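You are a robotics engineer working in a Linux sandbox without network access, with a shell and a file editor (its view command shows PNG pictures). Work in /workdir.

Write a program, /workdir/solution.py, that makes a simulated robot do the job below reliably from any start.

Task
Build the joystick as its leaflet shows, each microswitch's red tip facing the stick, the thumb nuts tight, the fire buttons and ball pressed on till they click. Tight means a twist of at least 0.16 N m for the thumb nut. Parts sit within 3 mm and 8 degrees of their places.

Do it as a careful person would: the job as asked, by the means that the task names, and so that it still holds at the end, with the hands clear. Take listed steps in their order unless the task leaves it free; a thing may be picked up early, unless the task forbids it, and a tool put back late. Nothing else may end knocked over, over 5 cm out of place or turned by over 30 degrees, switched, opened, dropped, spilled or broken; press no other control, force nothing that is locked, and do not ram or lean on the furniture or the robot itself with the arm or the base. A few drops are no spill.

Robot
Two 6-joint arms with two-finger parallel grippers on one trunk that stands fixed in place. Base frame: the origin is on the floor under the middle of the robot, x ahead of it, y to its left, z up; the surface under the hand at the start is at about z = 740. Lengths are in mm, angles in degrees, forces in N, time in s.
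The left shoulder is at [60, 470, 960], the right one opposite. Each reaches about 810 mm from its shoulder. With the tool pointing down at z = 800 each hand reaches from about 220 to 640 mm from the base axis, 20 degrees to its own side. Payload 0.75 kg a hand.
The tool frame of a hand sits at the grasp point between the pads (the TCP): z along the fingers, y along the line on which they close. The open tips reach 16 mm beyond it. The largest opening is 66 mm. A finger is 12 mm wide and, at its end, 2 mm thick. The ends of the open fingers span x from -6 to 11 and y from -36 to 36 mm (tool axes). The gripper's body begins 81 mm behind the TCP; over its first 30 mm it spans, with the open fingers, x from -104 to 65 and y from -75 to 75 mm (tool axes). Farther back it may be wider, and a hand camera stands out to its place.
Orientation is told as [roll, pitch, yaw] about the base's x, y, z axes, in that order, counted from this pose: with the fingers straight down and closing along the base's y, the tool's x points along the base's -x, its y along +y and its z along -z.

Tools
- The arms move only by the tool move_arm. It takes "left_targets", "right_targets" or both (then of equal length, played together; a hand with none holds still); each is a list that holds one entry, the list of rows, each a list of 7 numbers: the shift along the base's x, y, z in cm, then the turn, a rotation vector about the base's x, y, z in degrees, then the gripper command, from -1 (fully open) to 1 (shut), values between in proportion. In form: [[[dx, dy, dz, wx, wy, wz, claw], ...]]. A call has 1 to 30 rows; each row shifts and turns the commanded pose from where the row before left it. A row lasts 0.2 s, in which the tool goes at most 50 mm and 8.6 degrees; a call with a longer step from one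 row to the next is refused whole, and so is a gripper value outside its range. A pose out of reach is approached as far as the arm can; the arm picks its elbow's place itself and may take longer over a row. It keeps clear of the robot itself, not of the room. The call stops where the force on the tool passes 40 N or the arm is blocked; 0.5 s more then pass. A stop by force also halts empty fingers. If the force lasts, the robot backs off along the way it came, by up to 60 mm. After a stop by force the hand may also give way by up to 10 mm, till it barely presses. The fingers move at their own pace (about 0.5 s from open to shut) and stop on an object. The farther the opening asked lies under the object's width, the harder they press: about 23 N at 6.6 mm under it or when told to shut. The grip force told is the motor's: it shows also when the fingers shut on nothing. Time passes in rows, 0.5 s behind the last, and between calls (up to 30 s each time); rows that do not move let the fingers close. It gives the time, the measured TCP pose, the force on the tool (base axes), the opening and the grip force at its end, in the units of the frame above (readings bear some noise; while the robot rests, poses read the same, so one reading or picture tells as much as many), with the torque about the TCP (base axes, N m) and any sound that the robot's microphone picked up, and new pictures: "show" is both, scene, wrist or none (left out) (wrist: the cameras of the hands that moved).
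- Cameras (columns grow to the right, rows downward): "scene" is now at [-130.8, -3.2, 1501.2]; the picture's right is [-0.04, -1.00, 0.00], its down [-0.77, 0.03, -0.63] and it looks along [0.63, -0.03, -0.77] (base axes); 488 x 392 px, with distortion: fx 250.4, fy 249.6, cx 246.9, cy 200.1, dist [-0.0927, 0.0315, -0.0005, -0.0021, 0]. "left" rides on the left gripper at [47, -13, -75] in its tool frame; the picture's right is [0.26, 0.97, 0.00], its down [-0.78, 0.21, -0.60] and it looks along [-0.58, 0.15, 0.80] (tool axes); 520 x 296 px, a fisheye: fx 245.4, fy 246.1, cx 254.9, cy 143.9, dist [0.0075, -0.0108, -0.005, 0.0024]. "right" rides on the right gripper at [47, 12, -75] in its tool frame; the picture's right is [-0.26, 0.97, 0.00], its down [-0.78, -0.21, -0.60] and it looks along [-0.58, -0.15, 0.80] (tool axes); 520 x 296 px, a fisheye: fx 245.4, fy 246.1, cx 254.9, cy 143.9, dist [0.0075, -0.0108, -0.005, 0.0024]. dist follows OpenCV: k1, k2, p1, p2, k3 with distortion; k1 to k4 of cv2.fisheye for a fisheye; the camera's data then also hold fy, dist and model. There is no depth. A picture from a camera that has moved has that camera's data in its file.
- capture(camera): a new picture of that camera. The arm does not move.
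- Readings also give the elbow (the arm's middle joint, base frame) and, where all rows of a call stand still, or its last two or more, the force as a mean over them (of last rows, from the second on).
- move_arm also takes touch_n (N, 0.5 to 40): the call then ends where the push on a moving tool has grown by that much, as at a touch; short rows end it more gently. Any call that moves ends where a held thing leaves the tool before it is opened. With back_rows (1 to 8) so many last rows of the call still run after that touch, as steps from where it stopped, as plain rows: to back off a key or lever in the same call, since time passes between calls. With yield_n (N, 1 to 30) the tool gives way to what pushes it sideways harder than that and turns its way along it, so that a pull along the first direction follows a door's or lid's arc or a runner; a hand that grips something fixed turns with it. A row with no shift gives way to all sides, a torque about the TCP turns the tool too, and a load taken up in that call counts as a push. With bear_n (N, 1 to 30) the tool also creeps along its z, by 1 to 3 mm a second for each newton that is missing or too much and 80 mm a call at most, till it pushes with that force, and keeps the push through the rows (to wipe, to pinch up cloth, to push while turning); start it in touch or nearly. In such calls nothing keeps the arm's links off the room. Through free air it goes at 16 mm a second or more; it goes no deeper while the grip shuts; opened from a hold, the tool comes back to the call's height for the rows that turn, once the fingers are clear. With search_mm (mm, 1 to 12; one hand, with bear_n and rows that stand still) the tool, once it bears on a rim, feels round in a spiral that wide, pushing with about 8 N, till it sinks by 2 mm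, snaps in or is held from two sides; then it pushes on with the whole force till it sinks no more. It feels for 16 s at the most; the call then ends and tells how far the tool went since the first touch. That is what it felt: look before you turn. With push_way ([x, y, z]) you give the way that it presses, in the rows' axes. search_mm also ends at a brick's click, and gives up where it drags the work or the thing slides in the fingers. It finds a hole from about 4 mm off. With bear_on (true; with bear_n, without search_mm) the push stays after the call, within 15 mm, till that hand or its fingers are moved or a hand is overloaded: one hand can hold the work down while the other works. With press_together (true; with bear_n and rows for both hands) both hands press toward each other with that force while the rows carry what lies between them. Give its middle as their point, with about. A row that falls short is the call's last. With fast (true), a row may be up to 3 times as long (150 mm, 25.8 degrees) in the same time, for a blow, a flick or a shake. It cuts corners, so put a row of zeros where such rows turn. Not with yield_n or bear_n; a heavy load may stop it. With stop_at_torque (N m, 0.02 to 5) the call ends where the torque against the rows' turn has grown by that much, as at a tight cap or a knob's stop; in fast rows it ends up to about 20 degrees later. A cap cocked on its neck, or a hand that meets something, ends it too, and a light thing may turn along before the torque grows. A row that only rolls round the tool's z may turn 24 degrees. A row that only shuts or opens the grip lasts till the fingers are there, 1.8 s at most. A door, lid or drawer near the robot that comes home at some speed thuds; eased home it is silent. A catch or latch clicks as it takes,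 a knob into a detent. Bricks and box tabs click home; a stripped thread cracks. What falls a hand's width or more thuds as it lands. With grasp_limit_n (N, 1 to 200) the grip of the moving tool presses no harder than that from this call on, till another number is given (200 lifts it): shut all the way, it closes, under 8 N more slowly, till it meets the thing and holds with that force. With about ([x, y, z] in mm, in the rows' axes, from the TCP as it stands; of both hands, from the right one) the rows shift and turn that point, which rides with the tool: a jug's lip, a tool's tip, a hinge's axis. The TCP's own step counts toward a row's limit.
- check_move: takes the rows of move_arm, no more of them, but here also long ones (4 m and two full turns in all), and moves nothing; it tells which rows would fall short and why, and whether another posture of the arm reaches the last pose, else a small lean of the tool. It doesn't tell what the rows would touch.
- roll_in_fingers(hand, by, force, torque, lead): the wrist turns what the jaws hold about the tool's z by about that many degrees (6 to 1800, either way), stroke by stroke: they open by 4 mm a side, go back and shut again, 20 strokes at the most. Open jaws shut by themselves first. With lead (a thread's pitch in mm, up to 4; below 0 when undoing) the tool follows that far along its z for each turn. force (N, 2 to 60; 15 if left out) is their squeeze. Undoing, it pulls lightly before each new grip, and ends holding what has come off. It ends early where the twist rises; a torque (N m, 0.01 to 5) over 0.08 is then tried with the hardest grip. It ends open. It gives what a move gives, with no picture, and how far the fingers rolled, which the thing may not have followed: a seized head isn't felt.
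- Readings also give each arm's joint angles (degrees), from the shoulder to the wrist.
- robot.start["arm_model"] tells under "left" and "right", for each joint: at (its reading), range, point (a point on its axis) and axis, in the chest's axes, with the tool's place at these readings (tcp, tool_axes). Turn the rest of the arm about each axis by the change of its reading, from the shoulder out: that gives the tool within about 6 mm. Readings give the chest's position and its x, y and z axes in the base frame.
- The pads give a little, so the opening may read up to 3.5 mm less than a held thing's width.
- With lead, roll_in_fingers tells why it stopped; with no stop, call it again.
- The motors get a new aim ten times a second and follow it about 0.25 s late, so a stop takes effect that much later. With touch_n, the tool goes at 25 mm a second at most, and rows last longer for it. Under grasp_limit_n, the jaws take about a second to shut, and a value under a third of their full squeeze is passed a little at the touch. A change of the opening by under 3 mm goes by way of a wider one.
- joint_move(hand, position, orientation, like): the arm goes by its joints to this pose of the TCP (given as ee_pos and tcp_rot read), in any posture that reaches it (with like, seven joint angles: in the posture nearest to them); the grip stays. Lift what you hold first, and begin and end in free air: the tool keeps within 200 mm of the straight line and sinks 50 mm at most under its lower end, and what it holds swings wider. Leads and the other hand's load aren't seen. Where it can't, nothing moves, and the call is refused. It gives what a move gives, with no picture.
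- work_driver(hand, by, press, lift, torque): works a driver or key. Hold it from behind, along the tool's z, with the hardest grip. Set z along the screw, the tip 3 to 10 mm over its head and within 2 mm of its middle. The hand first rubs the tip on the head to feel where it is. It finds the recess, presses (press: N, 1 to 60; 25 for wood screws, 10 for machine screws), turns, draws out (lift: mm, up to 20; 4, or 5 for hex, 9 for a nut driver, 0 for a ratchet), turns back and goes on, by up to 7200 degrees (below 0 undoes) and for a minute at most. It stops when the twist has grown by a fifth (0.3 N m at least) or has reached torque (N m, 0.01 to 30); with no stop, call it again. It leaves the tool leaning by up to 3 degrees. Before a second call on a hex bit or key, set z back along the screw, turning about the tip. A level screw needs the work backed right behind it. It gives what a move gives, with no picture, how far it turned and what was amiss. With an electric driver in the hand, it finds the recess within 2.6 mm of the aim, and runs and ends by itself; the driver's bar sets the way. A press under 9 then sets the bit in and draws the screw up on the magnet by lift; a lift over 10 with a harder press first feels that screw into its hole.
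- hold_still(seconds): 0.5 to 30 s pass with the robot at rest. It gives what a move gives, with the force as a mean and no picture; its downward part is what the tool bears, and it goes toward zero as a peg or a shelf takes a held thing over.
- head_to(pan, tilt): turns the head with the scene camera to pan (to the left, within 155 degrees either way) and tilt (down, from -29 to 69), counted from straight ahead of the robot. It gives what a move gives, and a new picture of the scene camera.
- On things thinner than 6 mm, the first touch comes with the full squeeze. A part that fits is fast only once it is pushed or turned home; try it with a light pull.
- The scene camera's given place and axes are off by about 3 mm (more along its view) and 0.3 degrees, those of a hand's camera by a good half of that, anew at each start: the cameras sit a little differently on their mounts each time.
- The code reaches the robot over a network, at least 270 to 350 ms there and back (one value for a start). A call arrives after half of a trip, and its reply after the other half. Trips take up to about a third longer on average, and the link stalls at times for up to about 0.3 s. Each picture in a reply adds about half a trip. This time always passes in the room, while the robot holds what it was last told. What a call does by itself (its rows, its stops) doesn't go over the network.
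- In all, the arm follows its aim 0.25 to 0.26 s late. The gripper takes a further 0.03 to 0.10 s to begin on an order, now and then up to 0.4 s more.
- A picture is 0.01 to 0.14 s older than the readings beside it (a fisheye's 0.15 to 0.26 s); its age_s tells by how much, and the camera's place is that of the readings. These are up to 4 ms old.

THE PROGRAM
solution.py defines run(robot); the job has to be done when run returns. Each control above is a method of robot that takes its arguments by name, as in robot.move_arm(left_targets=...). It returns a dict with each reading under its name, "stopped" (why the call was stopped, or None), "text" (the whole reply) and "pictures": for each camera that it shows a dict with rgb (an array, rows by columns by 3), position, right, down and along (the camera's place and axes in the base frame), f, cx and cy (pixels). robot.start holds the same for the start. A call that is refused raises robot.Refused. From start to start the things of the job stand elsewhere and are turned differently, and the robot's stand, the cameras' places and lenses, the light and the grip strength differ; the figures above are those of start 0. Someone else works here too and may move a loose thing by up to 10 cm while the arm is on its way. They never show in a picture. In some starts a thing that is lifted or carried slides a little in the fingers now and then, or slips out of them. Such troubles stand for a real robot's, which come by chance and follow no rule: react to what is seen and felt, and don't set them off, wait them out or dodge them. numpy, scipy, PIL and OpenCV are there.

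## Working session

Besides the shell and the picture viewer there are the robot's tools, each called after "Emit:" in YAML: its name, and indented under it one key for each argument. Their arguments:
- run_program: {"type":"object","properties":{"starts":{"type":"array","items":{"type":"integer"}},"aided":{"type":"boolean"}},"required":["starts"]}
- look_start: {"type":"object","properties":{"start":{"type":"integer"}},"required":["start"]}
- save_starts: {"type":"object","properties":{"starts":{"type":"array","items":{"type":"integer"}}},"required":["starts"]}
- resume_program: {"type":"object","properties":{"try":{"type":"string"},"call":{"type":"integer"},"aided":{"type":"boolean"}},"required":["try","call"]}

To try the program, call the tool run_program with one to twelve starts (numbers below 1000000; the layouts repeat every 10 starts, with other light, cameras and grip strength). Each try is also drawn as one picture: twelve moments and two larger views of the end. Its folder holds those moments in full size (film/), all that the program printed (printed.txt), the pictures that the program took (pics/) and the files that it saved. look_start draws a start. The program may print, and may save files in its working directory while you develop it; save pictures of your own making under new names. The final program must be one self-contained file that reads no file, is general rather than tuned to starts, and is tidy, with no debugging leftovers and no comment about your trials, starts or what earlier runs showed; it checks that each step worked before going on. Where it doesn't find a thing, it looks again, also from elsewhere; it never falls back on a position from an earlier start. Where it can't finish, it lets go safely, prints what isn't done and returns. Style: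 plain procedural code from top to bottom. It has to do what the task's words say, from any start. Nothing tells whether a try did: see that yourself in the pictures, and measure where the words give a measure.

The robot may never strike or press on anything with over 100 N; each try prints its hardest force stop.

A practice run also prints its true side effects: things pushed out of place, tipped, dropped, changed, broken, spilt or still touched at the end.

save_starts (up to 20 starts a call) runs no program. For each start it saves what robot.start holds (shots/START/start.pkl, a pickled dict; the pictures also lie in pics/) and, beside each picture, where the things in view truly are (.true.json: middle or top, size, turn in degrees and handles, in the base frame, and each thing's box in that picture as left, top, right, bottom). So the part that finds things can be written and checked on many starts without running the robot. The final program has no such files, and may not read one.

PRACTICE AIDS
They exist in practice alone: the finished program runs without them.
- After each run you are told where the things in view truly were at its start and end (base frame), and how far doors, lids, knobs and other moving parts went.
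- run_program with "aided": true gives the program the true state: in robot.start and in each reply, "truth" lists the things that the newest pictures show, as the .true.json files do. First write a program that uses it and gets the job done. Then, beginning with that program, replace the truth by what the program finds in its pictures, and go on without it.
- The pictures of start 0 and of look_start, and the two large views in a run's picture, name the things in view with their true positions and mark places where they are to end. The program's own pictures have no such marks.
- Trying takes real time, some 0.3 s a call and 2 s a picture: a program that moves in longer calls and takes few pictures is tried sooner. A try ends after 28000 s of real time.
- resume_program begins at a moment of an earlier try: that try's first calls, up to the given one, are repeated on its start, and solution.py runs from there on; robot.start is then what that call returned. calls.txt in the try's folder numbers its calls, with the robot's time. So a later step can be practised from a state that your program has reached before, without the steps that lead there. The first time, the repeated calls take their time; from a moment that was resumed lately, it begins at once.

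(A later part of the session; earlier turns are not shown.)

```bash
cd /workdir && cat src/e_sight.py src/f_room.py
```

```text
# --------------------------------------------------------------------------------- finding things

# A finger's outline in the tool frame, y counted from its inner face: back edge, tip, far edge.
FINGER_EDGES = [((14.5, 15.5, -15.5), (8.6, 3.1, 13.9)), ((7.6, 0, 15.85), (0.8, -0.1, 15.65)), ((-2.2, 0.15, 13.4), (-19.3, 4.9, -34.4))]


def finger_points(width, side):
    """Points on the outside of a finger's blade, of its knuckle and of its root."""
    blade = [(x, y, 16 - d) for d in (0, 4, 9, 16, 25, 35, 45, 55, 68)
             for x, y in ((9.5 + 0.2 * d, 0), (8.1 + 0.2 * d, 2 + 0.43 * d), (-1.1 - 0.27 * d, 0), (-1.1 - 0.3 * d, 2 + 0.3 * d))]
    knuckle = [(x, y, z) for x, z in ((17, -36), (25, -41), (28.5, -50), (27, -60), (10, -60)) for y in (1, 14, 28)]
    root = [(x, y, z) for x, z in ((27, -56), (28, -75), (5, -75), (-20, -60)) for y in (0, 14, 33)]
    return [(np.array(piece, float) + (0, width / 2, 0)) * (1, side, 1) for piece in (blade, knuckle, root)]


def develop(camera):
    """The newest picture of a camera, with its true pose and a mask of what the fingers leave free."""
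    pic = dict(now["reply"]["pictures"][camera])
    u, _, v = np.linalg.svd(np.array([pic["right"], pic["down"], pic["along"]], float).T)
    pic["pose"] = frame(pic["position"])
    pic["pose"][:3, :3] = u @ v
    pic["smooth"] = cv2.GaussianBlur(pic["rgb"].astype(np.float32), (0, 0), 0.6)
    free = np.full(pic["rgb"].shape[:2], 255, np.uint8)
    if camera in HANDS:
        mount = arms[camera].setdefault("mount", inv(read_pose(camera)) @ pic["pose"])
        pic["pose"], pic["width"], pic["joints"] = tool(camera) @ mount, opening(camera), read_joints(camera)
        rows, columns = np.indices(free.shape)
        free[np.hypot(columns - pic["cx"], rows - pic["cy"]) > 250] = 0
        for piece in finger_points(pic["width"], -1) + finger_points(pic["width"], 1):
            cv2.fillConvexPoly(free, cv2.convexHull(project(pic, apply(tool(camera), piece)).round().astype(np.int32)), 0)
    pic["free"] = cv2.erode(free, np.ones((5, 5), np.uint8), borderValue=0)
    return pic


def snap(hand):
    """Let the hand come to rest and take a picture with its camera."""
    call("move_arm", **{hand + "_targets": [[[0, 0, 0, 0, 0, 0, arms[hand]["claw"]]]]}, show="wrist")
    return develop(hand)


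def fit_mount(hand, pics):
    """Correct the camera's place on the hand by where the fingers' edges show."""
    points, ways = (np.concatenate(column) for column in zip(*[segment(a, b, 2.0) for a, b in FINGER_EDGES]))
    shift = np.zeros(3)
    for reach in (14, 10, 6, 3, 2, 2):
        rows = []
        for pic in pics:
            T = pic["pose"] @ inv(arms[hand]["mount"])
            for side in (-1, 1):
                X = apply(T, (points + (0, pic["width"] / 2, 0)) * (1, side, 1) - shift)
                uv, across = project(pic, X), normals(pic, X, ways * (-side, -1, -side) @ T[:3, :3].T)
                off, strength = find_edges(pic, uv, across, np.full(X.shape, 0.577), np.zeros(len(X), bool), reach)
                J = np.array([((project(pic, X - 0.05 * axis) - uv) * across).sum(1) / 0.05 for axis in T[:3, :3].T]).T
                rows.append(np.c_[J, off][(strength > 25) & (uv[:, 1] < 290)])
        rows = np.vstack(rows)
        shift += least_squares(lambda x: np.r_[rows[:, :3] @ x - rows[:, 3], 0.3 * (shift + x)], np.zeros(3),
                               loss="cauchy", f_scale=max(0.5, reach / 5)).x
    arms[hand]["mount"] = frame(shift) @ arms[hand]["mount"]


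def top_view(pic, corner, size, cell):
    """A picture laid flat on the table, with masks of what differs from the bare table in brightness, redness or blueness."""
    X, Y = np.indices(np.round(np.array(size) / cell).astype(int)) * cell + np.reshape(corner, (2, 1, 1))
    uv = project(pic, np.stack([X, Y, np.full(X.shape, TABLE + 6)], -1))
    seen = sample(pic["free"], uv) == 255
    if seen.sum() < 100:
        raise Trouble("the place is out of sight")
    r, g, b = np.moveaxis(np.log(sample(pic["smooth"], uv) + 10), -1, 0)
    tone = np.stack([(r + g + b) / 3, r - g, b - g], -1)
    tone -= np.median(tone[seen & (b - r >= np.percentile((b - r)[seen], 60))], 0)
    box = (int(60 / cell) | 1,) * 2
    for limit in (0.3, 0.2):
        bare = (seen & (np.hypot(tone[..., 1], tone[..., 2]) < 0.045) & (np.abs(tone[..., 0]) < limit)).astype(np.float32)
        tone -= cv2.blur(cv2.blur(tone * bare[..., None], box), box) / (cv2.blur(cv2.blur(bare, box), box)[..., None] + 0.02)
    light, red, blue = np.moveaxis(cv2.GaussianBlur(tone, (0, 0), 1.2 / cell), -1, 0)
    masks = dict(any=np.hypot(np.hypot(red, blue) / 0.065, light / np.where(light > 0, 0.2, 0.5)) > 1,
                 dark=(light < -0.45) & (np.hypot(red, blue) < 0.25), vivid=np.hypot(red, blue) > 0.22, yellow=blue + red < -0.5)
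    return dict(corner=np.array(corner), cell=cell, seen=seen, tone=tone, masks={name: m & seen for name, m in masks.items()})


def blobs_in(view, hidden=np.False_):
    """The patches of a top view, each with its place, direction and looks."""
    blobs = []
    for mask in (mask & ~hidden for mask in view["masks"].values()):
        contours, nesting = cv2.findContours(mask.astype(np.uint8), cv2.RETR_CCOMP, cv2.CHAIN_APPROX_NONE)
        for i, contour in enumerate(contours):
            if nesting[0, i, 3] >= 0 or not 100 < cv2.contourArea(contour) * view["cell"] ** 2 < 50000:
                continue
            tone = view["tone"][cv2.drawContours(np.zeros(mask.shape, np.uint8), [contour], 0, 1, -1) > 0]
            strength = np.linalg.norm(tone * (0.5, 1, 1), axis=1)
            at, sides, angle = cv2.minAreaRect((contour[:, 0, ::-1] * view["cell"] + view["corner"]).astype(np.float32))
            looks = np.r_[np.log(np.sort(sides)[::-1] + view["cell"]), np.median(tone[strength >= np.median(strength)], 0)]
            blobs.append(dict(at=np.array(at), yaw=angle + 90 * (sides[1] > sides[0]), looks=looks))
    return blobs


# Length, width, brightness, redness and blueness of each thing in a top view (of the cover: its boss), and how much they vary.
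LOOKS = dict(
    case=((198, 124, -0.9, 0.08, -0.04), (0.07, 0.1, 0.25, 0.08, 0.08)),
    cover=((51, 44, -0.95, 0.1, -0.05), (0.14, 0.11, 0.3, 0.06, 0.06)),
    gate=((110, 34, -0.15, 0.28, -1.15), (0.12, 0.3, 0.4, 0.15, 0.25)),
    bush=((28, 24, -0.62, -0.24, 0.33), (0.25, 0.25, 0.3, 0.1, 0.11)),
    switch=((35, 22, -0.58, 0.08, -0.02), (0.15, 0.18, 0.18, 0.05, 0.05)),
    nut=((34, 29, -0.2, 0.16, -0.31), (0.2, 0.15, 0.3, 0.06, 0.09)),
    button=((52, 38, -0.35, 0.62, -0.5), (0.25, 0.2, 0.3, 0.13, 0.16)),
    washer=((39, 38, 0.13, 0.12, -0.11), (0.11, 0.11, 0.13, 0.05, 0.06)),
    ball=((50, 43, -0.62, 1.15, -0.07), (0.2, 0.15, 0.25, 0.25, 0.12)),
)


def unlikeness(kind, blob):
    usual, spread = LOOKS[kind]
    return float(np.square((blob["looks"] - np.r_[np.log(usual[:2]), usual[2:]]) / spread).sum())


def slide(pic, solids, guess, radius, others):
    """Shift a guess sideways to where its edges match the picture best. Gives the match and the pose."""
    size = max(np.max(s["half"]) for s in solids)
    edges = visible_edges(pic, solids, guess, others, max(1.5, size / 16))
    if edges is None:
        return -1.0, guess
    points, weight, across, change, shiny = edges
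    middle, eye = apply(guess, points.mean(0)), pic["pose"][:3, 3]
    reach = radius * pic["f"] / norm(middle - eye)
    shifts = np.mgrid[-reach:reach:1.5, -reach:reach:1.5].reshape(2, -1).T
    shifts = shifts[np.linalg.norm(shifts, axis=1) < reach]
    uv = project(pic, apply(guess, points))[:, None] + shifts
    soft = cv2.GaussianBlur(pic["smooth"], (0, 0), 0.8 if size < 30 else 1.4)
    slope = contrasts(sample(soft, uv + across[:, None]) - sample(soft, uv - across[:, None]), change, shiny)
    votes = np.tanh(slope / np.where(shiny[:, None], 50, 25)) * (sample(pic["free"], uv) == 255)
    match = weight @ votes / (weight.sum() + 10) - 0.08 * (np.linalg.norm(shifts, axis=1) / reach) ** 2
    way = rays(pic, project(pic, middle) + shifts[match.argmax()])[0]
    return match.max(), frame(eye + way * (middle[2] - eye[2]) / way[2] - middle) @ guess


def locate(pic, solids, guesses, radius, doubt, others=()):
    """Like fit, for a thing that lies within a radius of one of several guesses."""
    ranked = sorted((slide(pic, solids, T, radius, others) for T in guesses), key=lambda found: -found[0])
    return max((fit(pic, solids, T, doubt, (7, 5, 3, 2, 2), others) for _, T in ranked[:3]), key=lambda found: found[1])


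# ------------------------------------------------------------------------- the table and moving over it

AREA = ((215.0, -620.0), (520.0, 1240.0))   # corner and size of the part of the table that is searched
KEEP_OUT = [block(40, 0, 145, 700, TABLE, 828, DARK), block(840, 0, 100, 900, TABLE, 1100, DARK)]   # the robot's stand, the leaflets
LOW_THINGS, TALL_THINGS = 34.0, 90.0
known = {}       # poses of the case and of the parts rest
built = []       # kinds and seats of the parts that are in the case
sightings = []   # views of the large things, for calibrating the joints


def is_built(kind):
    return any(kind == other for other, _ in built)


def assembly():
    """The solids of the case and of what is built into it, as far as they can show."""
    solids = SOLIDS["case"] + [s for kind, seat in built for s in moved(SOLIDS[kind], seat)]
    return [s for s in solids if s["z"][1] > 39 or not is_built("cover")]


def bodies(without=None):
    """Solids and poses of everything whose place is known."""
    things = []
    if "case" in known and without != "case":
        things += [("case", known["case"])] + [(kind, known["case"] @ seat) for kind, seat in built]
    if "rest" in known:
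        on_rest = [("gate", known["rest"]), ("shaft", known["rest"] @ SHAFT_ON_REST)]
        things += [("rest", known["rest"])] + [(kind, T) for kind, T in on_rest if kind != without and not now[kind + " taken"]]
    return [(SOLIDS[kind], T) for kind, T in things]


def silhouette(pic, view, points):
    """The cells of a top view that a thing with these outer points covers."""
    eye = pic["pose"][:3, 3]
    shadow = eye[:2] + (points[:, :2] - eye[:2]) * (TABLE + 6 - eye[2]) / (points[:, 2:] - eye[2])
    outline = cv2.convexHull(((shadow - view["corner"]) / view["cell"])[:, ::-1].round().astype(np.int32))
    return cv2.fillConvexPoly(np.zeros(view["seen"].shape, np.uint8), outline, 1)


def map_room():
    now["room"] = np.minimum(cv2.distanceTransform((~now["clutter"]).astype(np.uint8), cv2.DIST_L2, 5), 500) * now["view"]["cell"]


def covered(points, margin):
    """The cells of the head camera's map that lie within a margin of a thing."""
    size = 2 * int(margin / now["view"]["cell"]) + 1
    return cv2.dilate(silhouette(now["scene"], now["view"], points), np.ones((size, size), np.uint8)) > 0


def explain(points):
    """Take a thing off the map of the clutter, with the slivers that it leaves there."""
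    near = covered(points, 10)
    count, patches = cv2.connectedComponents(now["clutter"].astype(np.uint8))
    inside, whole = (np.bincount(cells, minlength=count) for cells in (patches[near], patches.ravel()))
    now["clutter"] &= ~(near | (inside > 0.6 * whole)[patches] & covered(points, 24))
    map_room()


def room_at(points, without=None):
    """How far points are from everything but the table top."""
    view = now["view"]
    cells = np.clip(((points[..., :2] - view["corner"]) / view["cell"]).round().astype(int), 0, np.array(view["seen"].shape) - 1)
    top = TABLE + (LOW_THINGS if len(known) == 2 else TALL_THINGS)
    room = np.minimum(np.maximum(now["room"][cells[..., 0], cells[..., 1]], points[..., 2] - top), distance(KEEP_OUT, points))
    for solids, T in bodies(without):
        near = (np.abs(points - T[:3, 3]) < 150).all(-1)
        room[near] = np.minimum(room[near], distance(solids, apply(inv(T), points[near])))
    return room


def hand_points(width):
    """Points all over a hand whose fingers are that far apart: first those of the blades, then those of the bulky rest."""
    blade = [(x, y, TIP[2] - d) for d in (0, 2, 4, 7, 10, 14, 19, 25, 32, 39, 46)
             for x in np.linspace(-1.1 - 0.3 * d, 9 + 0.2 * d, 5 if d < 20 else 4) for y in (0, 2 + 0.43 * d)]
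    blades = np.vstack([(np.array(blade) + (0, width / 2, 0)) * (1, side, 1) for side in (-1, 1)])
    rail = [(x, y, z) for x, z in ((-36, -81), (0, -78), (34, -81), (34, -115), (-36, -115)) for y in np.linspace(-77, 77, 9)]
    cameras = [(x, y, z) for x, z in ((40, -62), (66, -70), (66, -100), (-60, -98), (-82, -98), (-108, -98), (-118, -140))
               for y in (-30, -10, 10, 30)]
    return blades, np.vstack([*finger_points(width, -1)[1:], *finger_points(width, 1)[1:], rail, cameras])


def spread(poses, points):
    return np.einsum("...ij,nj->...ni", poses[..., :3, :3], points) + poses[..., None, :3, 3]


def posture_cost(hand, q):
    """What speaks against a posture: a stretched elbow, a straight wrist, a joint near its limit."""
    cost = (np.maximum(45 - q[..., 2], 0) / 12) ** 2 + (np.maximum(30 - q[..., 4], 0) / 9) ** 2
    cost += np.maximum(np.abs(q[..., 3]) - 60, 0) / 40 + np.maximum(np.abs(q[..., 5]) - 150, 0) / 15
    return np.where(slack(hand, q) > 4, cost, np.inf)


def pose_costs(hand, poses, width, wanted, least, without=None, extra=0.0):
    """The cost of each tool pose, by posture and by the room that the fingers have; the bulky parts need more."""
    cost = posture_cost(hand, solve(hand, poses)) + extra
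    cost[cost > np.sort(cost, axis=None)[:700][-1]] = np.inf
    usable = np.isfinite(cost)
    blades, bulk = (spread(poses[usable], points) for points in hand_points(width))
    room = room_at(blades, without).min(-1, initial=np.inf)
    bulk_room = np.minimum(room_at(bulk, without), bulk[..., 2] - TABLE).min(-1, initial=np.inf)
    cost[usable] += np.where((room < least) | (bulk_room < 3), np.inf,
                             3 * np.maximum((wanted - room) / (wanted - least), 0) ** 2 + (np.maximum(14 - bulk_room, 0) / 6) ** 2)
    return cost


def lifted(hand, q, height):
    """Joint angles for the same pose higher up, and nearer to the shoulder if need be."""
    T = raised(forward(hand, q), height)
    for _ in range(40):
        if solve(hand, T)[2] > min(q[2], 35) - 3:
            break
        T[:2, 3] += 3 * unit(arms[hand]["shoulder"] - T[:3, 3])[:2]
    return solve(hand, T)


def route(hand, goal, margin):
    """Joint angles that lead to a goal, rising over what is in the way."""
    start, held = joints(hand), arms[hand]["held"]
    points = np.vstack([*hand_points(opening(hand)), *([apply(held["pose"], HULL[held["kind"]])] if held else [])])
    lowest = [spread(forward(hand, q), points)[:, 2].min() for q in (start, goal)]
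    for level in np.arange(TABLE + 45, TABLE + 260, 15):
        ups = [[lifted(hand, q, h) for h in np.linspace(0, max(level - low, 0), 2 + int(max(level - low, 0) / 30))]
               for q, low in zip((start, goal), lowest)]
        X = spread(forward(hand, np.linspace(ups[0][-1], ups[1][-1], 30)), points)
        if np.minimum(room_at(X, held and held["kind"]), X[..., 2] - TABLE - 15).min() > margin:
            break
    return ups[0][1:] + ups[1][::-1]


def travel(hand, goal, margin=18.0):
    """Go to true joint angles. An arm that is stopped tries once more, higher and slower."""
    if not (step_to(hand, route(hand, goal, margin), pace=0.6 if arms[hand]["held"] else 1.0)
            or step_to(hand, route(hand, goal, margin + 15), pace=0.25)):
        raise Trouble(f"the {hand} arm was stopped on its way")


def parking(hand):
    return solve(hand, flat(270, 490 * arms[hand]["side"], 930) @ FINGERS_DOWN)


def park(hand):
    if np.abs(joints(hand) - parking(hand)).max() > 9:
        travel(hand, parking(hand))


def read_table():
    """Map the table by the newest picture of the head camera. What is not where it was is no longer known."""
    now["scene"] = develop("scene")
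    now["view"] = view = top_view(now["scene"], *AREA, 2.0)
    now["clutter"] = view["masks"]["any"].copy()
    for kind, T in list(known.items()):
        if now["clutter"][covered(apply(T, HULL[kind]), 0)].mean() < 0.65:
            now[kind + " was"] = known.pop(kind)
    now["blobs"] = blobs_in(view)
    if "case" in known:
        now["blobs"] += blobs_in(view, covered(apply(known["case"], HULL["case"]), 6))
    for solids, T in bodies() + [(KEEP_OUT[:1], np.eye(4))]:
        explain(apply(T, hull_points(solids)))


def survey():
    """Take both hands out of the view and map the table."""
    for hand in HANDS:
        park(hand)
    call("capture", camera="scene")
    read_table()


def look_at(hand, point, far=1.0, heading=None):
    """Put the hand's camera where it sees a point steeply from above, between the fingers, and take a picture."""
    out = unit((np.array(point) - arms[hand]["shoulder"]) * (1, 1, 0))
    poses = np.array([frame(point, lean * np.cross(out, UP)) @ flat(0, 0, 0, yaw) @ FINGERS_DOWN @ frame(-far * np.array(spot))
                      for lean in (0, 12, 24, 36) for yaw in range(0, 360, 15) for spot in ((-35, 0, 95), (-85, 0, 100))])
    sight = unit(point - (poses @ arms[hand]["mount"])[:, :3, 3])
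    cost = pose_costs(hand, poses, 66, 45, 20) + (np.degrees(np.arccos(-sight[:, 2])) / 25) ** 2
    cost += np.abs(solve(hand, poses) - joints(hand)).max(1) / 120
    if heading is not None:
        cost += np.abs(wrap(np.degrees(np.arctan2(-poses[:, 1, 0], -poses[:, 0, 0])) - heading)) / 10
    if not np.isfinite(cost.min()):
        raise Trouble("a place cannot be looked at")
    arms[hand]["claw"] = arms[hand]["claw"] if arms[hand]["held"] else -1.0
    travel(hand, solve(hand, poses[cost.argmin()]))
    return snap(hand)


def calibrate():
    """Find the joints' offsets that make all sightings of a thing agree, with the thing level at its height."""
    marks = list(dict.fromkeys(s["mark"] for s in sightings))

    def seen_at(s, offsets):
        return forward(s["hand"], s["joints"] + offsets[HANDS.index(s["hand"])]) @ arms[s["hand"]]["mount"] @ s["seen"]

    def misfit(x):
        offsets, places = x[:12].reshape(2, 6), x[12:].reshape(-1, 3)
        rows = [x[:12] / np.tile([1.5, 2, 2, 2, 2, 4], 2)]
        for s in sightings:
            px, py, yaw = places[marks.index(s["mark"])]
            rows.append(s["weights"] @ six(inv(seen_at(s, offsets)) @ flat(px, py, s["height"], yaw)))
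        return np.concatenate(rows)

    offsets = [arms[hand]["offset"] for hand in HANDS]
    first = [seen_at(next(s for s in sightings if s["mark"] == mark), offsets) for mark in marks]
    x = least_squares(misfit, np.concatenate(offsets + [(*T[:2, 3], yaw_of(T)) for T in first]), loss="soft_l1", f_scale=2, max_nfev=30).x
    for hand, offset in zip(HANDS, x[:12].reshape(2, 6)):
        arms[hand]["offset"] = offset
    return seen_at(sightings[-1], x[:12].reshape(2, 6))


def add_sighting(hand, pic, T, information, mark, height=TABLE):
    """Calibrate with one more view of a thing, and give its pose as it then appears."""
    scatter = np.linalg.inv(information / 9 + 1e-3 * np.eye(6)) + np.diag(np.square([0.7, 0.7, 0.7, 0.15, 0.15, 0.15]))
    sightings.append(dict(hand=hand, joints=pic["joints"], seen=inv(pic["pose"]) @ T, mark=mark, height=height,
                          weights=np.linalg.cholesky(np.linalg.inv(scatter)).T))
    return calibrate()
```

```bash
cd /workdir && cat src/g_plan.py src/h_take.py
```

```text
# --------------------------------------------------------------------------------- choosing a grip

def hold(width, low, bite, lean, yaws=(0,), places=((0, 0),), rolls=(0,), play=6.0, give=4.5):
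    """A way to hold a thing: its width there, the height of the fingertips, how far behind them the grip's middle lies,
    how far the hand may lean while it fits the part (below 0: for carrying only), the room beside each open finger,
    and how far under the width the opening may read."""
    return dict(width=width, low=low, bite=bite, lean=lean, yaws=yaws, places=places, rolls=rolls,
                opening=width + 2 * play, least=width - give)


HOLDS = dict(
    case=[hold(3, 17, 12, -1, (0, 180), ((0, 53.5), (0, -53.5)), (0, -9, 9, -18, 18), play=7, give=2.7)],
    bush=[hold(19.5, 8.3, 1.7, 0), hold(20, 3, 4, -1)],
    switch=[hold(16, 2.5, 3.5, 0, (90, 270), ((0, 3),)),
            hold(16, 2, 4, -1, (90, 270, 70, 110, 250, 290), ((0, 1),), (0, -8, 8), play=10),
            hold(35, 2, 4, -1, (0, 180), ((0, 3.5),), give=9)],
    shaft=[hold(8.3, 50, 9, 40)],
    gate=[hold(30, -0.5, 3, 32, rolls=(0, -9, 9, -18, 18))],
    cover=[hold(43, 5.5, 4, 40, range(0, 360, 15))],
    nut=[hold(24, 5, 4.5, 0, places=((-3.6, 0),)), hold(24, 5, 4.5, -1)],
    button=[hold(21.2, 23.5, 3, 24), hold(29, 13, 7, -1)],
    washer=[hold(17.2, 4, 3.5, 24)],
    ball=[hold(35, 6.5, 8, 16)],
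)
TURNS = {kind: np.array([flat(0, 0, 0, yaw) for yaw in range(0, 360, 15 if kind in ROUND else 180 if kind == "gate" else 360)])
         for kind in HOLDS}


def pick_options(hand, kind, T, way):
    """The grips of a way to hold a thing: each as a tool pose in the thing's frame, with the turned pose of the thing
    at which it is taken best, the cost of that, and the hand's lean."""
    grips, extra, leans = [], [], []
    for place, yaw, lean, roll in itertools.product(way["places"], way["yaws"], range(-40, 57, 8), way["rolls"]):
        G = flat(0, 0, 0, yaw) @ frame(turn=(0, -lean, 0)) @ frame(turn=(roll, 0, 0)) @ FINGERS_DOWN
        G[:3, 3] = np.r_[place, 0] - apply(G, np.array(TIP) - (0, 0, way["bite"]))
        tips = apply(G, [(x, y * (way["opening"] / 2 + 2), TIP[2]) for x in (-1.1, 9.5) for y in (0, -1, 1)])[:, 2]
        G[2, 3] += max(way["low"] - tips[[0, 3]].min(), TABLE + 1 - T[2, 3] - tips.min())
        grips.append(G)
        leans.append(abs(lean))
        extra.append((lean / 22) ** 2 + (roll / 9) ** 2 + 0.7 * HOLDS[kind].index(way) +
                     (abs(np.cos(np.radians(yaw))) if kind == "cover" else 1.5 * (yaw % 90 > 0)))
    turned = T @ TURNS[kind]
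    costs = pose_costs(hand, turned[:, None] @ grips, way["opening"], 7, 1, kind, np.array(extra))
    return np.array(grips), turned[costs.argmin(0)], costs.min(0), np.array(leans)


def free_seats(kind):
    return np.array([seat for seat in STEPS[kind]["seats"] if all(other != kind or norm((seat - T)[:3, 3]) > 1 for other, T in built)])


def seat_costs(hand, kind, seats, grips, extra=0.0):
    """The seats with all their turns, and the costs of fitting a part there with each grip."""
    turned = np.array([seat @ flat(0, 0, 0, yaw) for seat in seats for yaw in STEPS[kind]["turns"]])
    poses = known["case"] @ flat(0, 0, STEPS[kind]["release"]) @ turned[:, None] @ grips
    if is_built("cover"):
        extra = extra + 1.5 * np.abs(poses[..., :3, 0] @ known["case"][:3, 0])   # the boss stays in the camera's view
    if kind == "nut":
        extra = extra + np.maximum(solve(hand, poses)[..., 5] + 50, 0) / 40   # the wrist has room for a stroke
    return turned, pose_costs(hand, poses, HOLDS[kind][0]["width"] + 1, 1.5, -2, kind, extra)


def plan_direct(kind, T, seats):
    """The cheapest way to take a part so that it can go straight to one of the seats."""
    plans, way = [], HOLDS[kind][0]
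    for hand in HANDS:
        grips, turned, costs, leans = pick_options(hand, kind, T, way)
        total = seat_costs(hand, kind, seats, grips, np.where(leans <= way["lean"], costs, np.inf))[1].min(0)
        best = total.argmin()
        plans.append(dict(cost=total[best], hand=hand, kind=kind, way=way, at=turned[best], grip=grips[best]))
    return min(plans, key=lambda plan: plan["cost"])


def upright_cost(hand, places):
    """The cost of the posture with the fingers straight down at places."""
    poses = np.tile(FINGERS_DOWN, (len(places), 1, 1))
    poses[:, :3, 3] = places
    return posture_cost(hand, solve(hand, poses) * [1, 1, 1, 1, 1, 0])


def free_places(kind, seats=(), reserved=()):
    """Poses at which a thing can be laid down, and how ill they suit a new, upright grip on it for one of the seats."""
    grid = np.mgrid[260:600:15, -300:301:15, TABLE + 4:TABLE + 5].reshape(3, -1).T
    cost = np.min([upright_cost(hand, grid) + (upright_cost(hand, (known["case"] @ seats)[:, :3, 3]).min() if len(seats) else 0)
                   for hand in HANDS], 0)
    room = room_at(grid, kind)
    for T in [*reserved, *[known["case"]] * (kind != "case")]:
        room = np.minimum(room, distance(FOOTPRINT, apply(inv(T), grid)) - 28)
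    size = np.abs(HULL[kind][:, :2]).max(0).min()
    cost = np.where(room > size + 20, np.minimum(cost, 30) + (np.maximum(size + 45 - room, 0) / 12) ** 2, np.inf)
    best = [i for i in np.argsort(cost)[:300] if np.isfinite(cost[i])]
    poses = np.array([flat(*grid[i, :2], TABLE, yaw) for i in best for yaw in range(0, 360, 20)]).reshape(-1, 4, 4)
    outline = HULL[kind][cv2.convexHull(HULL[kind][:, :2].astype(np.float32), returnPoints=False)[:, 0]]
    outline = np.vstack([segment(a, b, 12)[0] for a, b in zip(outline, np.roll(outline, 1, 0))]) * (1, 1, 0) + (0, 0, 4)
    return poses, np.repeat(cost[best], 18) + np.where(room_at(spread(poses, outline), kind).min(-1, initial=99) > 15, 0, np.inf)


def plan_move(kind, T, places, place_costs, hands=HANDS, within=np.inf):
    """The cheapest way to take a thing, with the hand within a distance of its shoulder, and lay it at one of several poses."""
    plans = [dict(cost=np.inf)]
    for hand, way in itertools.product(hands, HOLDS[kind] if len(places) else ()):
        grips, turned, costs, _ = pick_options(hand, kind, T, way)
        costs[np.linalg.norm(spread(turned @ grips, [(0, 0, -80)])[:, 0, :2] - arms[hand]["shoulder"][:2], axis=1) > within] = np.inf
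        best = np.argsort(costs)[:16]
        extra = costs[best] + (place_costs + np.linalg.norm(places[:, :2, 3] - T[:2, 3], axis=1) / 300)[:, None]
        total = pose_costs(hand, places[:, None] @ grips[best], way["opening"], 10, 3, kind, extra)
        place, i = np.unravel_index(total.argmin(), total.shape)
        plans.append(dict(cost=total.min(), hand=hand, kind=kind, way=way, at=turned[best[i]], grip=grips[best[i]], to=places[place]))
    return min(plans, key=lambda plan: plan["cost"])


# Places for the case where both hands reach it from straight above, and how much each is disliked.
STATIONS = [(flat(280 + dx, -15 + dy, TABLE, yaw + turn) @ flat(-STICK, 0), (dx / 15) ** 2 + (dy / 15) ** 2 + (turn / 15) ** 2 + 3 * (yaw > 0))
            for dx in (0, -8) for dy in (0, -12, 15) for yaw in (-90, 90) for turn in (0, -12, 12)]
FOOTPRINT = [block(0, 0, 92, 55, 0, 40, BLACK)]
LIFTING_RANGE = 562.0   # with the case or the hand farther from its shoulder, an arm is too weak to lift the case


# ------------------------------------------------------------------------ finding, taking, laying down

LARGE = ("case", "cover", "gate")
GOOD_FIT = dict(case=0.62, cover=0.4, gate=0.5, shaft=0.4, nut=0.62, button=0.5, washer=0.55, bush=0.6, switch=0.62, ball=0.6)


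def lying_height(kind):
    return TABLE + GATE_HEIGHT * (kind == "gate" and not now["gate taken"])


def candidates(kind, pic, blobs, near):
    """Guesses at a thing's pose from a picture's patches: the likely ones first, among those the nearest to a place."""
    eye, guesses = pic["pose"][:3, 3], []
    middle = lying_height(kind) + HULL[kind][:, 2].max() / 2

    def rank(blob):
        shunned = sum(norm(blob["at"] - place) < 30 for place in now["shunned"])
        return max(unlikeness(kind, blob), 5) + norm(blob["at"] - near) / 100 + 6 * shunned

    for blob in sorted(blobs, key=rank):
        at = blob["at"] - (blob["at"] - eye[:2]) * (middle - TABLE - 6) / (eye[2] - TABLE)
        taken = [distance(FOOTPRINT, apply(inv(known["case"]), (*at, TABLE + 5))) < 8] if "case" in known and kind != "case" else []
        if unlikeness(kind, blob) < 30 and not any(taken + [norm(at - T[:2, 3]) < 15 for T in guesses]):
            guesses.append(flat(*at, lying_height(kind), blob["yaw"]))
    return guesses


def reach_to(hand, T):
    return norm(T[:2, 3] - arms[hand]["shoulder"][:2])


def nearest_hand(T):
    return min(HANDS, key=lambda hand: (bool(arms[hand]["held"]), reach_to(hand, T)))


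def examine(hand, kind, guess, heading=None, sure=False):
    """Look at a place from close by. Gives the thing's pose if it lies there. Views of the case also calibrate the arm."""
    park(OTHER[hand])
    pic = look_at(hand, guess[:3, 3] + (45 if kind == "case" and is_built("shaft") else 10) * UP, 1.45 if kind in LARGE else 1.1, heading)
    if kind in ("case", "gate"):
        yaws = [turn + flip for turn in ((-4, 0, 4) if sure else range(-10, 11, 4)) for flip in ((0,) if sure or kind == "gate" else (0, 180))]
    else:
        yaws = [0] if kind in ROUND else range(0, 360, 5 if kind == "cover" else 12)
    solids, doubt = (assembly(), (10, 10, 10, 3, 3, 8)) if kind == "case" else (SOLIDS[kind], (8, 8, 0.5, 0.3, 0.3, 8))
    T, quality, information = locate(pic, solids, [guess @ flat(0, 0, 0, yaw) for yaw in yaws], 38, doubt)
    if quality < GOOD_FIT["cover" if kind == "case" and is_built("cover") else kind]:
        return None
    if kind == "case" and not built:
        T = add_sighting(hand, pic, T, information, now["case moves"])
    if kind == "gate" and not now["gate taken"]:
        stand = SOLIDS["rest"] + moved(SOLIDS["shaft"], SHAFT_ON_REST) * (not now["shaft taken"])
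        T = max(T @ TURNS["gate"], key=lambda M: fit(pic, stand, M, (1, 1, 1, 0.5, 0.5, 1), (3, 2), [(SOLIDS["gate"], T)])[1])
        known["rest"] = T
    return flat(*T[:2, 3], guess[2, 3], yaw_of(T))


def guesses_at(kind, near):
    """Places where a thing may lie: as the head sees the table, and then as the hands see it from above."""
    if kind == "case" and "case was" in now:
        near = now["case was"][:2, 3]
        turned = [flat(*near, TABLE, yaw_of(now["case was"]) + turn) for turn in range(-49, 50, 7)]
        T = locate(now["scene"], assembly(), turned, 130, (8, 8, 0.5, 0.3, 0.3, 8))[0]
        yield flat(*T[:2, 3], TABLE, yaw_of(T))
    yield from candidates(kind, now["scene"], now["blobs"], near)[:6]
    for place in sorted(itertools.product((330, 540), range(-280, 500, 180)), key=lambda place: norm(np.subtract(place, near))):
        hand = nearest_hand(flat(*place))
        park(OTHER[hand])
        pic = look_at(hand, np.r_[place, TABLE], 2.2)
        yield from candidates(kind, pic, blobs_in(top_view(pic, np.subtract(place, 140), (280, 280), 2.0)), place)[:2]


def find(kind, near=(300, 0)):
    """The pose of a thing: the patches that look like it are examined in turn."""
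    for guess in guesses_at(kind, near):
        T = examine(nearest_hand(guess), kind, guess)
        if T is not None:
            explain(apply(T, HULL[kind]))
            return T
    raise Trouble(f"no {kind} is to be seen")


def lose_case():
    now["case was"] = known.pop("case")
    raise Trouble("the case is not where it was")


def study_case(hand, turns):
    """Calibrate an arm by views of the case from several sides."""
    out = known["case"][:2, 3] - arms[hand]["shoulder"][:2]
    seen = 0
    for turn in turns:
        T = examine(hand, "case", known["case"], np.degrees(np.arctan2(out[1], out[0])) + turn, sure=True)
        if T is not None:
            known["case"], seen = T, seen + 1
    if seen < 2:
        lose_case()


def is_gripped(hand):
    way = arms[hand]["held"]["way"]
    return way["least"] < opening(hand) < way["opening"] - 3


def check_grip(hand):
    if not is_gripped(hand):
        lose_thing(hand)


def grip(hand, kind, way, pose, lift):
    """Shut the fingers on a thing that has this pose in the tool frame, and lift it."""
    start = tool(hand)
    set_fingers(hand, 0)
    arms[hand]["held"] = dict(kind=kind, way=way, pose=pose, gripped=pose)
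    if is_gripped(hand) and lift:
        glide(hand, raised(start, lift), pace=0.15)
    if not is_gripped(hand) or (lift and tool(hand)[2, 3] < start[2, 3] + lift / 3):
        if kind == "case" and is_gripped(hand):
            now["lifting range"] = reach_to(hand, start @ pose) - 15
        glide(hand, start, pace=0.15, free=False)
        let_go(hand, way["opening"])
        raise Trouble(f"the {kind} did not come up")


def take(plan, lift=22):
    """Check a thing's place from just above it, grip it and lift it."""
    hand, kind, way, T = plan["hand"], plan["kind"], plan["way"], plan["at"]
    hover = 26 if kind in ("case", "ball") else 16
    view = raised(T @ plan["grip"], hover + 12)
    view[:2, 3] += 1.6 * max(inv(plan["grip"])[0, 3] - 15, 0) * unit(view[:2, 0])   # the thing's foot is in the picture
    park(OTHER[hand])
    arms[hand]["claw"] = claw_for(way["opening"] + 14)
    travel(hand, solve(hand, view))
    solids = assembly() if kind == "case" else SOLIDS[kind]
    seen, quality, _ = locate(snap(hand), solids, [T], 12, (4, 4, 0.4, 0.3, 0.3, 4), bodies(kind))
    if quality < 0.7 * GOOD_FIT[kind]:
        known.pop("rest" if kind in ("shaft", "gate") else kind, None)
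        raise Trouble(f"the {kind} is not where it was")
    goal = flat(*seen[:3, 3], yaw_of(T if kind in ROUND else seen)) @ plan["grip"]
    arms[hand]["claw"] = claw_for(way["opening"])
    glide(hand, raised(goal, hover))
    settle(hand, raised(goal, hover), 1.5, tries=2)
    glide(hand, raised(goal, 0.5), pace=0.2)
    settle(hand, goal, 1.0, tries=2)
    missed = apply(inv(tool(hand)), apply(goal, TIP)) - TIP
    if norm(missed) > 5:
        raise Trouble(f"the fingers did not get down to the {kind}")
    grip(hand, kind, way, frame(missed * (1, 0, 1)) @ inv(plan["grip"]), lift)
    now[kind + " taken"] = True


def see_held(hand, pic):
    """Correct the pose of the thing in the fingers by a picture. Unless it has plainly slid, it is near where it was gripped."""
    held = arms[hand]["held"]
    kind, others, pivot = held["kind"], bodies(held["kind"]), apply(inv(held["gripped"]), TIP)
    T, quality, _ = fit(pic, SOLIDS[kind], tool(hand) @ held["gripped"], (1.5, 1.5, 0.4, 0.7, 0.7, 1.5), (6, 4, 3, 2, 2), others, pivot)
    doubt = (3, 3, 0.5 if kind in ("shaft", "washer") else 2, 6, 6, 3)   # their distance shows poorly
    slid, better, _ = fit(pic, SOLIDS[kind], tool(hand) @ held["pose"], doubt, (10, 6, 4, 3, 2, 2), others, pivot)
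    if max(quality, better) < 0.5 * GOOD_FIT[kind]:
        raise Trouble(f"the {kind} has slid in the fingers")
    if better > quality + 0.12:
        T, held["gripped"] = slid, inv(tool(hand)) @ slid
    held["pose"] = inv(tool(hand)) @ T


def let_go(hand, width, rise=30):
    """Open the fingers and raise them. Fingers that open against something would take it along, and are eased first."""
    set_fingers(hand, width)
    arms[hand]["held"] = None
    goal = raised(tool(hand), rise)
    for _ in range(4):
        if opening(hand) < min(width, 65) - 2.5:
            set_fingers(hand, opening(hand) - 0.2)
            glide(hand, raised(tool(hand), 5), pace=0.1, free=False)
            set_fingers(hand, width)
    glide(hand, goal, pace=0.3)


def lay_down(hand, place):
    """Lay the held thing on the table."""
    held = arms[hand]["held"]
    travel(hand, solve(hand, raised(place, 15) @ inv(held["pose"])))
    check_grip(hand)
    goal = place @ inv(held["pose"])
    goal = raised(goal, max(0, TABLE + 1 - apply(goal, hand_points(held["way"]["opening"])[0])[:, 2].min()))
    glide(hand, raised(goal, -1), pace=0.1, free=False)
    let_go(hand, held["way"]["opening"])
```

```bash
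cd /workdir && cat src/i_setup.py src/j_fit.py
```

```text
# ------------------------------------------------------------------------------------- getting ready

def wake_up(robot):
    """Learn the arms, and where the cameras truly sit on the hands."""
    now.update({"robot": robot, "reply": robot.start, "case moves": 0, "clicks": 0, "shunned": [], "lifting range": LIFTING_RANGE,
                "gate taken": False, "shaft taken": False, "unchecked": None})
    for hand in HANDS:
        set_up_arm(hand)
        develop(hand)
    read_table()
    for hand in HANDS:
        travel(hand, solve(hand, flat(340, 230 * arms[hand]["side"], 890) @ FINGERS_DOWN))
        wide = snap(hand)
        set_fingers(hand, 26)
        fit_mount(hand, [wide, snap(hand)])
        park(hand)
    call("head_to", pan=0, tilt=52)


def get_bearings():
    """Map the table, and find the case and the parts rest anew if they are not where they were."""
    survey()
    if "case" not in known:
        now["case moves"] += 1
        known["case"] = find("case")
        if not sightings[1:]:
            nearest = nearest_hand(known["case"])
            study_case(nearest, (60, -60))
            study_case(OTHER[nearest], (70, -70, 0))
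        survey()
    if "rest" not in known and not now["gate taken"]:
        find("gate")
        survey()
    if "case" not in known:
        raise Trouble("the case is not where it was")


def shift(kind, T, places, place_costs):
    """Carry a part to the best of several places, and tell which."""
    plan = plan_move(kind, T, places, place_costs)
    if not np.isfinite(plan["cost"]):
        now["shunned"].append(T[:2, 3])
        raise Trouble(f"there is no way to move the {kind}")
    take(plan)
    lay_down(plan["hand"], plan["to"])
    return plan["to"]


def clutter_near(poses, margin):
    """The clutter that lies within a margin of the case at any of these poses."""
    cells = np.c_[np.argwhere(now["clutter"]) * now["view"]["cell"] + now["view"]["corner"], np.full(now["clutter"].sum(), TABLE + 5)]
    cells = cells[np.linalg.norm(cells - poses[0][:3, 3], axis=1) < 350]
    cells = cells[np.min([distance(FOOTPRINT, apply(inv(T), cells)) for T in poses], 0) < margin]
    return cells[:, :2] if len(cells) > 20 else cells[:0, :2]


def clear_away(cells, reserved):
    """Move the part that lies on some cells of the map to a free place."""
    blob, kind = min(itertools.product(now["blobs"], ("bush", "switch", "nut", "button", "washer", "ball")),
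                     key=lambda pair: unlikeness(pair[1], pair[0]) + np.linalg.norm(cells - pair[0]["at"], axis=1).min())
    guesses = candidates(kind, now["scene"], [blob], blob["at"])
    T = examine(nearest_hand(guesses[0]), kind, guesses[0]) if guesses else None
    if T is None:
        raise Trouble("something unknown lies in the case's way")
    explain(apply(T, HULL[kind]))
    shift(kind, T, *free_places(kind, free_seats(kind), reserved))


def drags():
    """Straight ways over the table that bring the case nearer to a shoulder, so that it can be lifted: cost, hand and poses."""
    for hand, angle in itertools.product(HANDS, range(0, 360, 10)):
        poses = [flat(*length * spin(2, angle)[:2, 0]) @ known["case"] for length in range(0, 200, 12)]
        ends = [i for i, T in enumerate(poses) if reach_to(hand, T) < min(now["lifting range"], reach_to(hand, poses[0]) - 10) - 35]
        if ends:
            poses = poses[:ends[0] + 1]
            things = bodies("case") + [(KEEP_OUT, np.eye(4))]
            room = min(distance(solids, apply(inv(at) @ T, HULL["case"])).min() for solids, at in things for T in poses[1:])
            cells = len(clutter_near(poses, 8))
            yield len(poses) / 6 + (cells > 0) * 3 + cells / 120 + 50 * (room < 8), hand, poses


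def drag_case(hand, goal):
    plan = plan_move("case", known["case"], goal[None], np.zeros(1), [hand])
    if not np.isfinite(plan["cost"]):
        raise Trouble("there is no way to move the case")
    take(plan, lift=0)
    glide(hand, flat(*(goal - known.pop("case"))[:2, 3], 1) @ tool(hand), pace=0.12, free=False)
    let_go(hand, plan["way"]["opening"], 45)


def bring_case():
    """One move toward having the case where both hands reach it: clear its way, drag it or carry it. Tells whether it is there."""
    get_bearings()
    stations, costs = (np.array(column) for column in zip(*STATIONS))
    if min(max(norm((T - known["case"])[:2, 3]), abs(wrap(yaw_of(T) - yaw_of(known["case"])))) for T in stations) < (45 if built else 11):
        return True
    in_the_way = [clutter_near([T], 36) for T in stations]
    costs = costs + [4 * (len(cells) > 0) + len(cells) / 120 for cells in in_the_way]
    best, free = costs.argmin(), np.array([len(cells) == 0 for cells in in_the_way])
    _, hand, poses = min(drags(), key=lambda way: way[0])
    lifters = [lifter for lifter in HANDS if reach_to(lifter, known["case"]) < now["lifting range"]]
    plan = plan_move("case", known["case"], stations[free], costs[free], lifters, now["lifting range"])
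    if not free[best]:
        clear_away(in_the_way[best], [stations[best], *poses * (reach_to(hand, poses[0]) > now["lifting range"] - 55)])
    elif np.isfinite(plan["cost"]):
        take(plan)
        lay_down(plan["hand"], plan["to"])
        known["case"] = plan["to"]
        now["case moves"] += 1
    elif len(clutter_near(poses, 8)):
        clear_away(clutter_near(poses, 8), [*poses, stations[best]])
    else:
        drag_case(hand, poses[-1])
    return False


def get_ready():
    """Have the case where both hands reach it, and calibrate them there."""
    if not bring_case():
        return False
    for hand in HANDS:
        study_case(hand, (-90, 0, 90, 160))
    return True


# ------------------------------------------------------------------------------------- fitting a part

STROKE = 220.0   # how far the wrist turns a nut at a time


def see_case(hand, pic, seat):
    """Correct the case's pose, most of all about a seat, by a picture."""
    held = arms[hand]["held"]
    others = [(SOLIDS[held["kind"]], tool(hand) @ held["pose"])] if held else []
    guess = flat(*known["case"][:2, 3], TABLE, yaw_of(known["case"]))
    T, quality, _ = fit(pic, assembly(), guess, (3, 3, 0.8 if is_built("cover") else 1.5, 0.4, 0.4, 2), (8, 5, 3, 2, 2), others, seat[:3, 3])
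    if quality < (0.35 if is_built("cover") else 0.45):
        lose_case()
    known["case"] = T


def over(hand, seat, height):
    """The tool pose that has the held part at a height above its seat."""
    return known["case"] @ flat(0, 0, height) @ seat @ inv(arms[hand]["held"]["pose"])


def part_error(hand, seat):
    """Where the held part is from its seat, in the case's axes."""
    return (inv(known["case"]) @ tool(hand) @ arms[hand]["held"]["pose"])[:3, 3] - seat[:3, 3]


def look_down(hand, seat):
    check_grip(hand)
    pic = snap(hand)
    see_held(hand, pic)
    held = arms[hand]["held"]
    if held["kind"] != "cover":
        see_case(hand, pic, seat)
    if "floor" in held:
        known["case"] = raised(known["case"], height_of(hand, seat) - (tool(hand) @ held["gripped"])[2, 3] + held["floor"])


def swung(hand, q, drop):
    """Joint angles after the shoulder alone has lowered the tool. While the other joints rest, they cannot jerk it aside."""
    return q - np.eye(6)[1] * drop / jacobian(hand, q, TIP)[2, 1]


def wrist_turns(hand, q, error, point):
    """The turns of the wrist's joints that, with a swing of the shoulder, shift a point and yaw the tool as wanted."""
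    return np.r_[0, 0, 0, np.linalg.solve(jacobian(hand, q, point)[np.ix_([0, 1, 2, 5], [1, 3, 4, 5])], error)[1:]]


def amends(hand, goal):
    point, T = arms[hand]["held"]["pose"][:3, 3], tool(hand)
    yaw = 0 if arms[hand]["held"]["kind"] in ROUND else turn_of(goal @ inv(T))[2]
    return wrist_turns(hand, joints(hand), np.r_[apply(goal, point) - apply(T, point), yaw], point)


def line_up(hand, goal):
    """Turn the wrist's joints till a swing of the shoulder would bring the held part to where it is in the goal pose."""
    for _ in range(3):
        change = amends(hand, goal)
        change *= np.abs(change) > [1, 1, 1, 0.17, 0.15, 0.5]
        if change.any():
            step_to(hand, joints(hand) + change)


def height_of(hand, seat):
    return part_error(hand, seat)[2]


def sink(hand, seat, floor):
    """Lower the held part to a height over its seat, gently at first and faster while it follows. Tells how high it stays."""
    stride, stalls = 3.5, 0
    while stalls < 2 and height_of(hand, seat) > floor + 0.7:
        height = height_of(hand, seat)
        glide(hand, over(hand, seat, max(height - stride, floor - 2)), pace=0.15, free=False)
        stride, stalls = (min(2 * stride, 12), 0) if height - height_of(hand, seat) > 1.2 else (4.5, stalls + 1)
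    return height_of(hand, seat)


def rub(hand, seat, radius, push):
    """Slide the held part round in a spiral about its seat's middle, bearing on it lightly."""
    held = arms[hand]["held"]
    size = np.abs(HULL[held["kind"]][:, :2]).max()
    middle = swung(hand, joints(hand) + amends(hand, over(hand, seat, height_of(hand, seat))), push)
    grown = np.sqrt(np.linspace(0.02, 1, 26))
    spiral = [np.r_[radius * k * spin(2, 1080 * k)[:2, 0], 0, 25 / size * k * np.sin(i * 1.1)] for i, k in enumerate(grown)]
    step_to(hand, [middle + wrist_turns(hand, middle, offset, held["pose"][:3, 3]) for offset in spiral] + [middle], free=False)


def feel_floor(hand, seat):
    """Set the held nut on the cover beside its stud: the step into its thread is too small to be told without this level."""
    held, beside = arms[hand]["held"], flat(0, 23) @ seat
    glide(hand, over(hand, beside, 14))
    glide(hand, over(hand, beside, 3), pace=0.15)
    for _ in range(4):
        height = height_of(hand, beside)
        step_to(hand, swung(hand, joints(hand), 3.5), pace=0.1, free=False)
        if height - height_of(hand, beside) < 1.5:
            break
    held["floor"] = (tool(hand) @ held["gripped"])[2, 3]
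    known["case"] = raised(known["case"], height_of(hand, beside))
    glide(hand, over(hand, beside, 17), pace=0.2)
    glide(hand, over(hand, seat, 17))


def start_thread(hand, seat):
    """Turn the held nut on its stud. If it does not sink, it is turned back. Tells whether it has caught."""
    roll = joints(hand)[5]
    step_to(hand, np.r_[swung(hand, joints(hand), 1.5)[:5], min(roll + STROKE, 160)], free=False)
    if height_of(hand, seat) < STEPS["nut"]["home"]:
        return True
    step_to(hand, np.r_[joints(hand)[:5], roll], free=False)
    return False


def enter(hand, seat):
    """Feel about the seat's middle till the held part goes in."""
    kind = arms[hand]["held"]["kind"]
    entry, home, release = (STEPS[kind][name] for name in ("entry", "home", "release"))
    for radius in (1.2, 1.6, 2.2, 1.4, 2.6):
        for _ in range(2):
            step_to(hand, swung(hand, solve(hand, over(hand, seat, entry)), -5.5), pace=0.2)
            look_down(hand, seat)
            if norm(part_error(hand, seat)[:2]) < 5 and 2 < height_of(hand, seat) - entry < 10:
                break
        line_up(hand, over(hand, seat, entry))
        step_to(hand, swung(hand, joints(hand), height_of(hand, seat) - entry + 2), pace=0.1, free=False)
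        for push in (2.5, 3.0):
            if height_of(hand, seat) > entry - 1.4:
                rub(hand, seat, radius, push)
        check_grip(hand)
        if kind == "nut":
            if height_of(hand, seat) < entry - 0.4 and start_thread(hand, seat):
                return
        elif height_of(hand, seat) < entry - 1.1:
            for tries in range(3):
                if sink(hand, seat, release) < home + tries * (entry - home) / 5:
                    return
                rub(hand, seat, radius, 2.5)
    raise Trouble(f"the {kind} does not go in")
```

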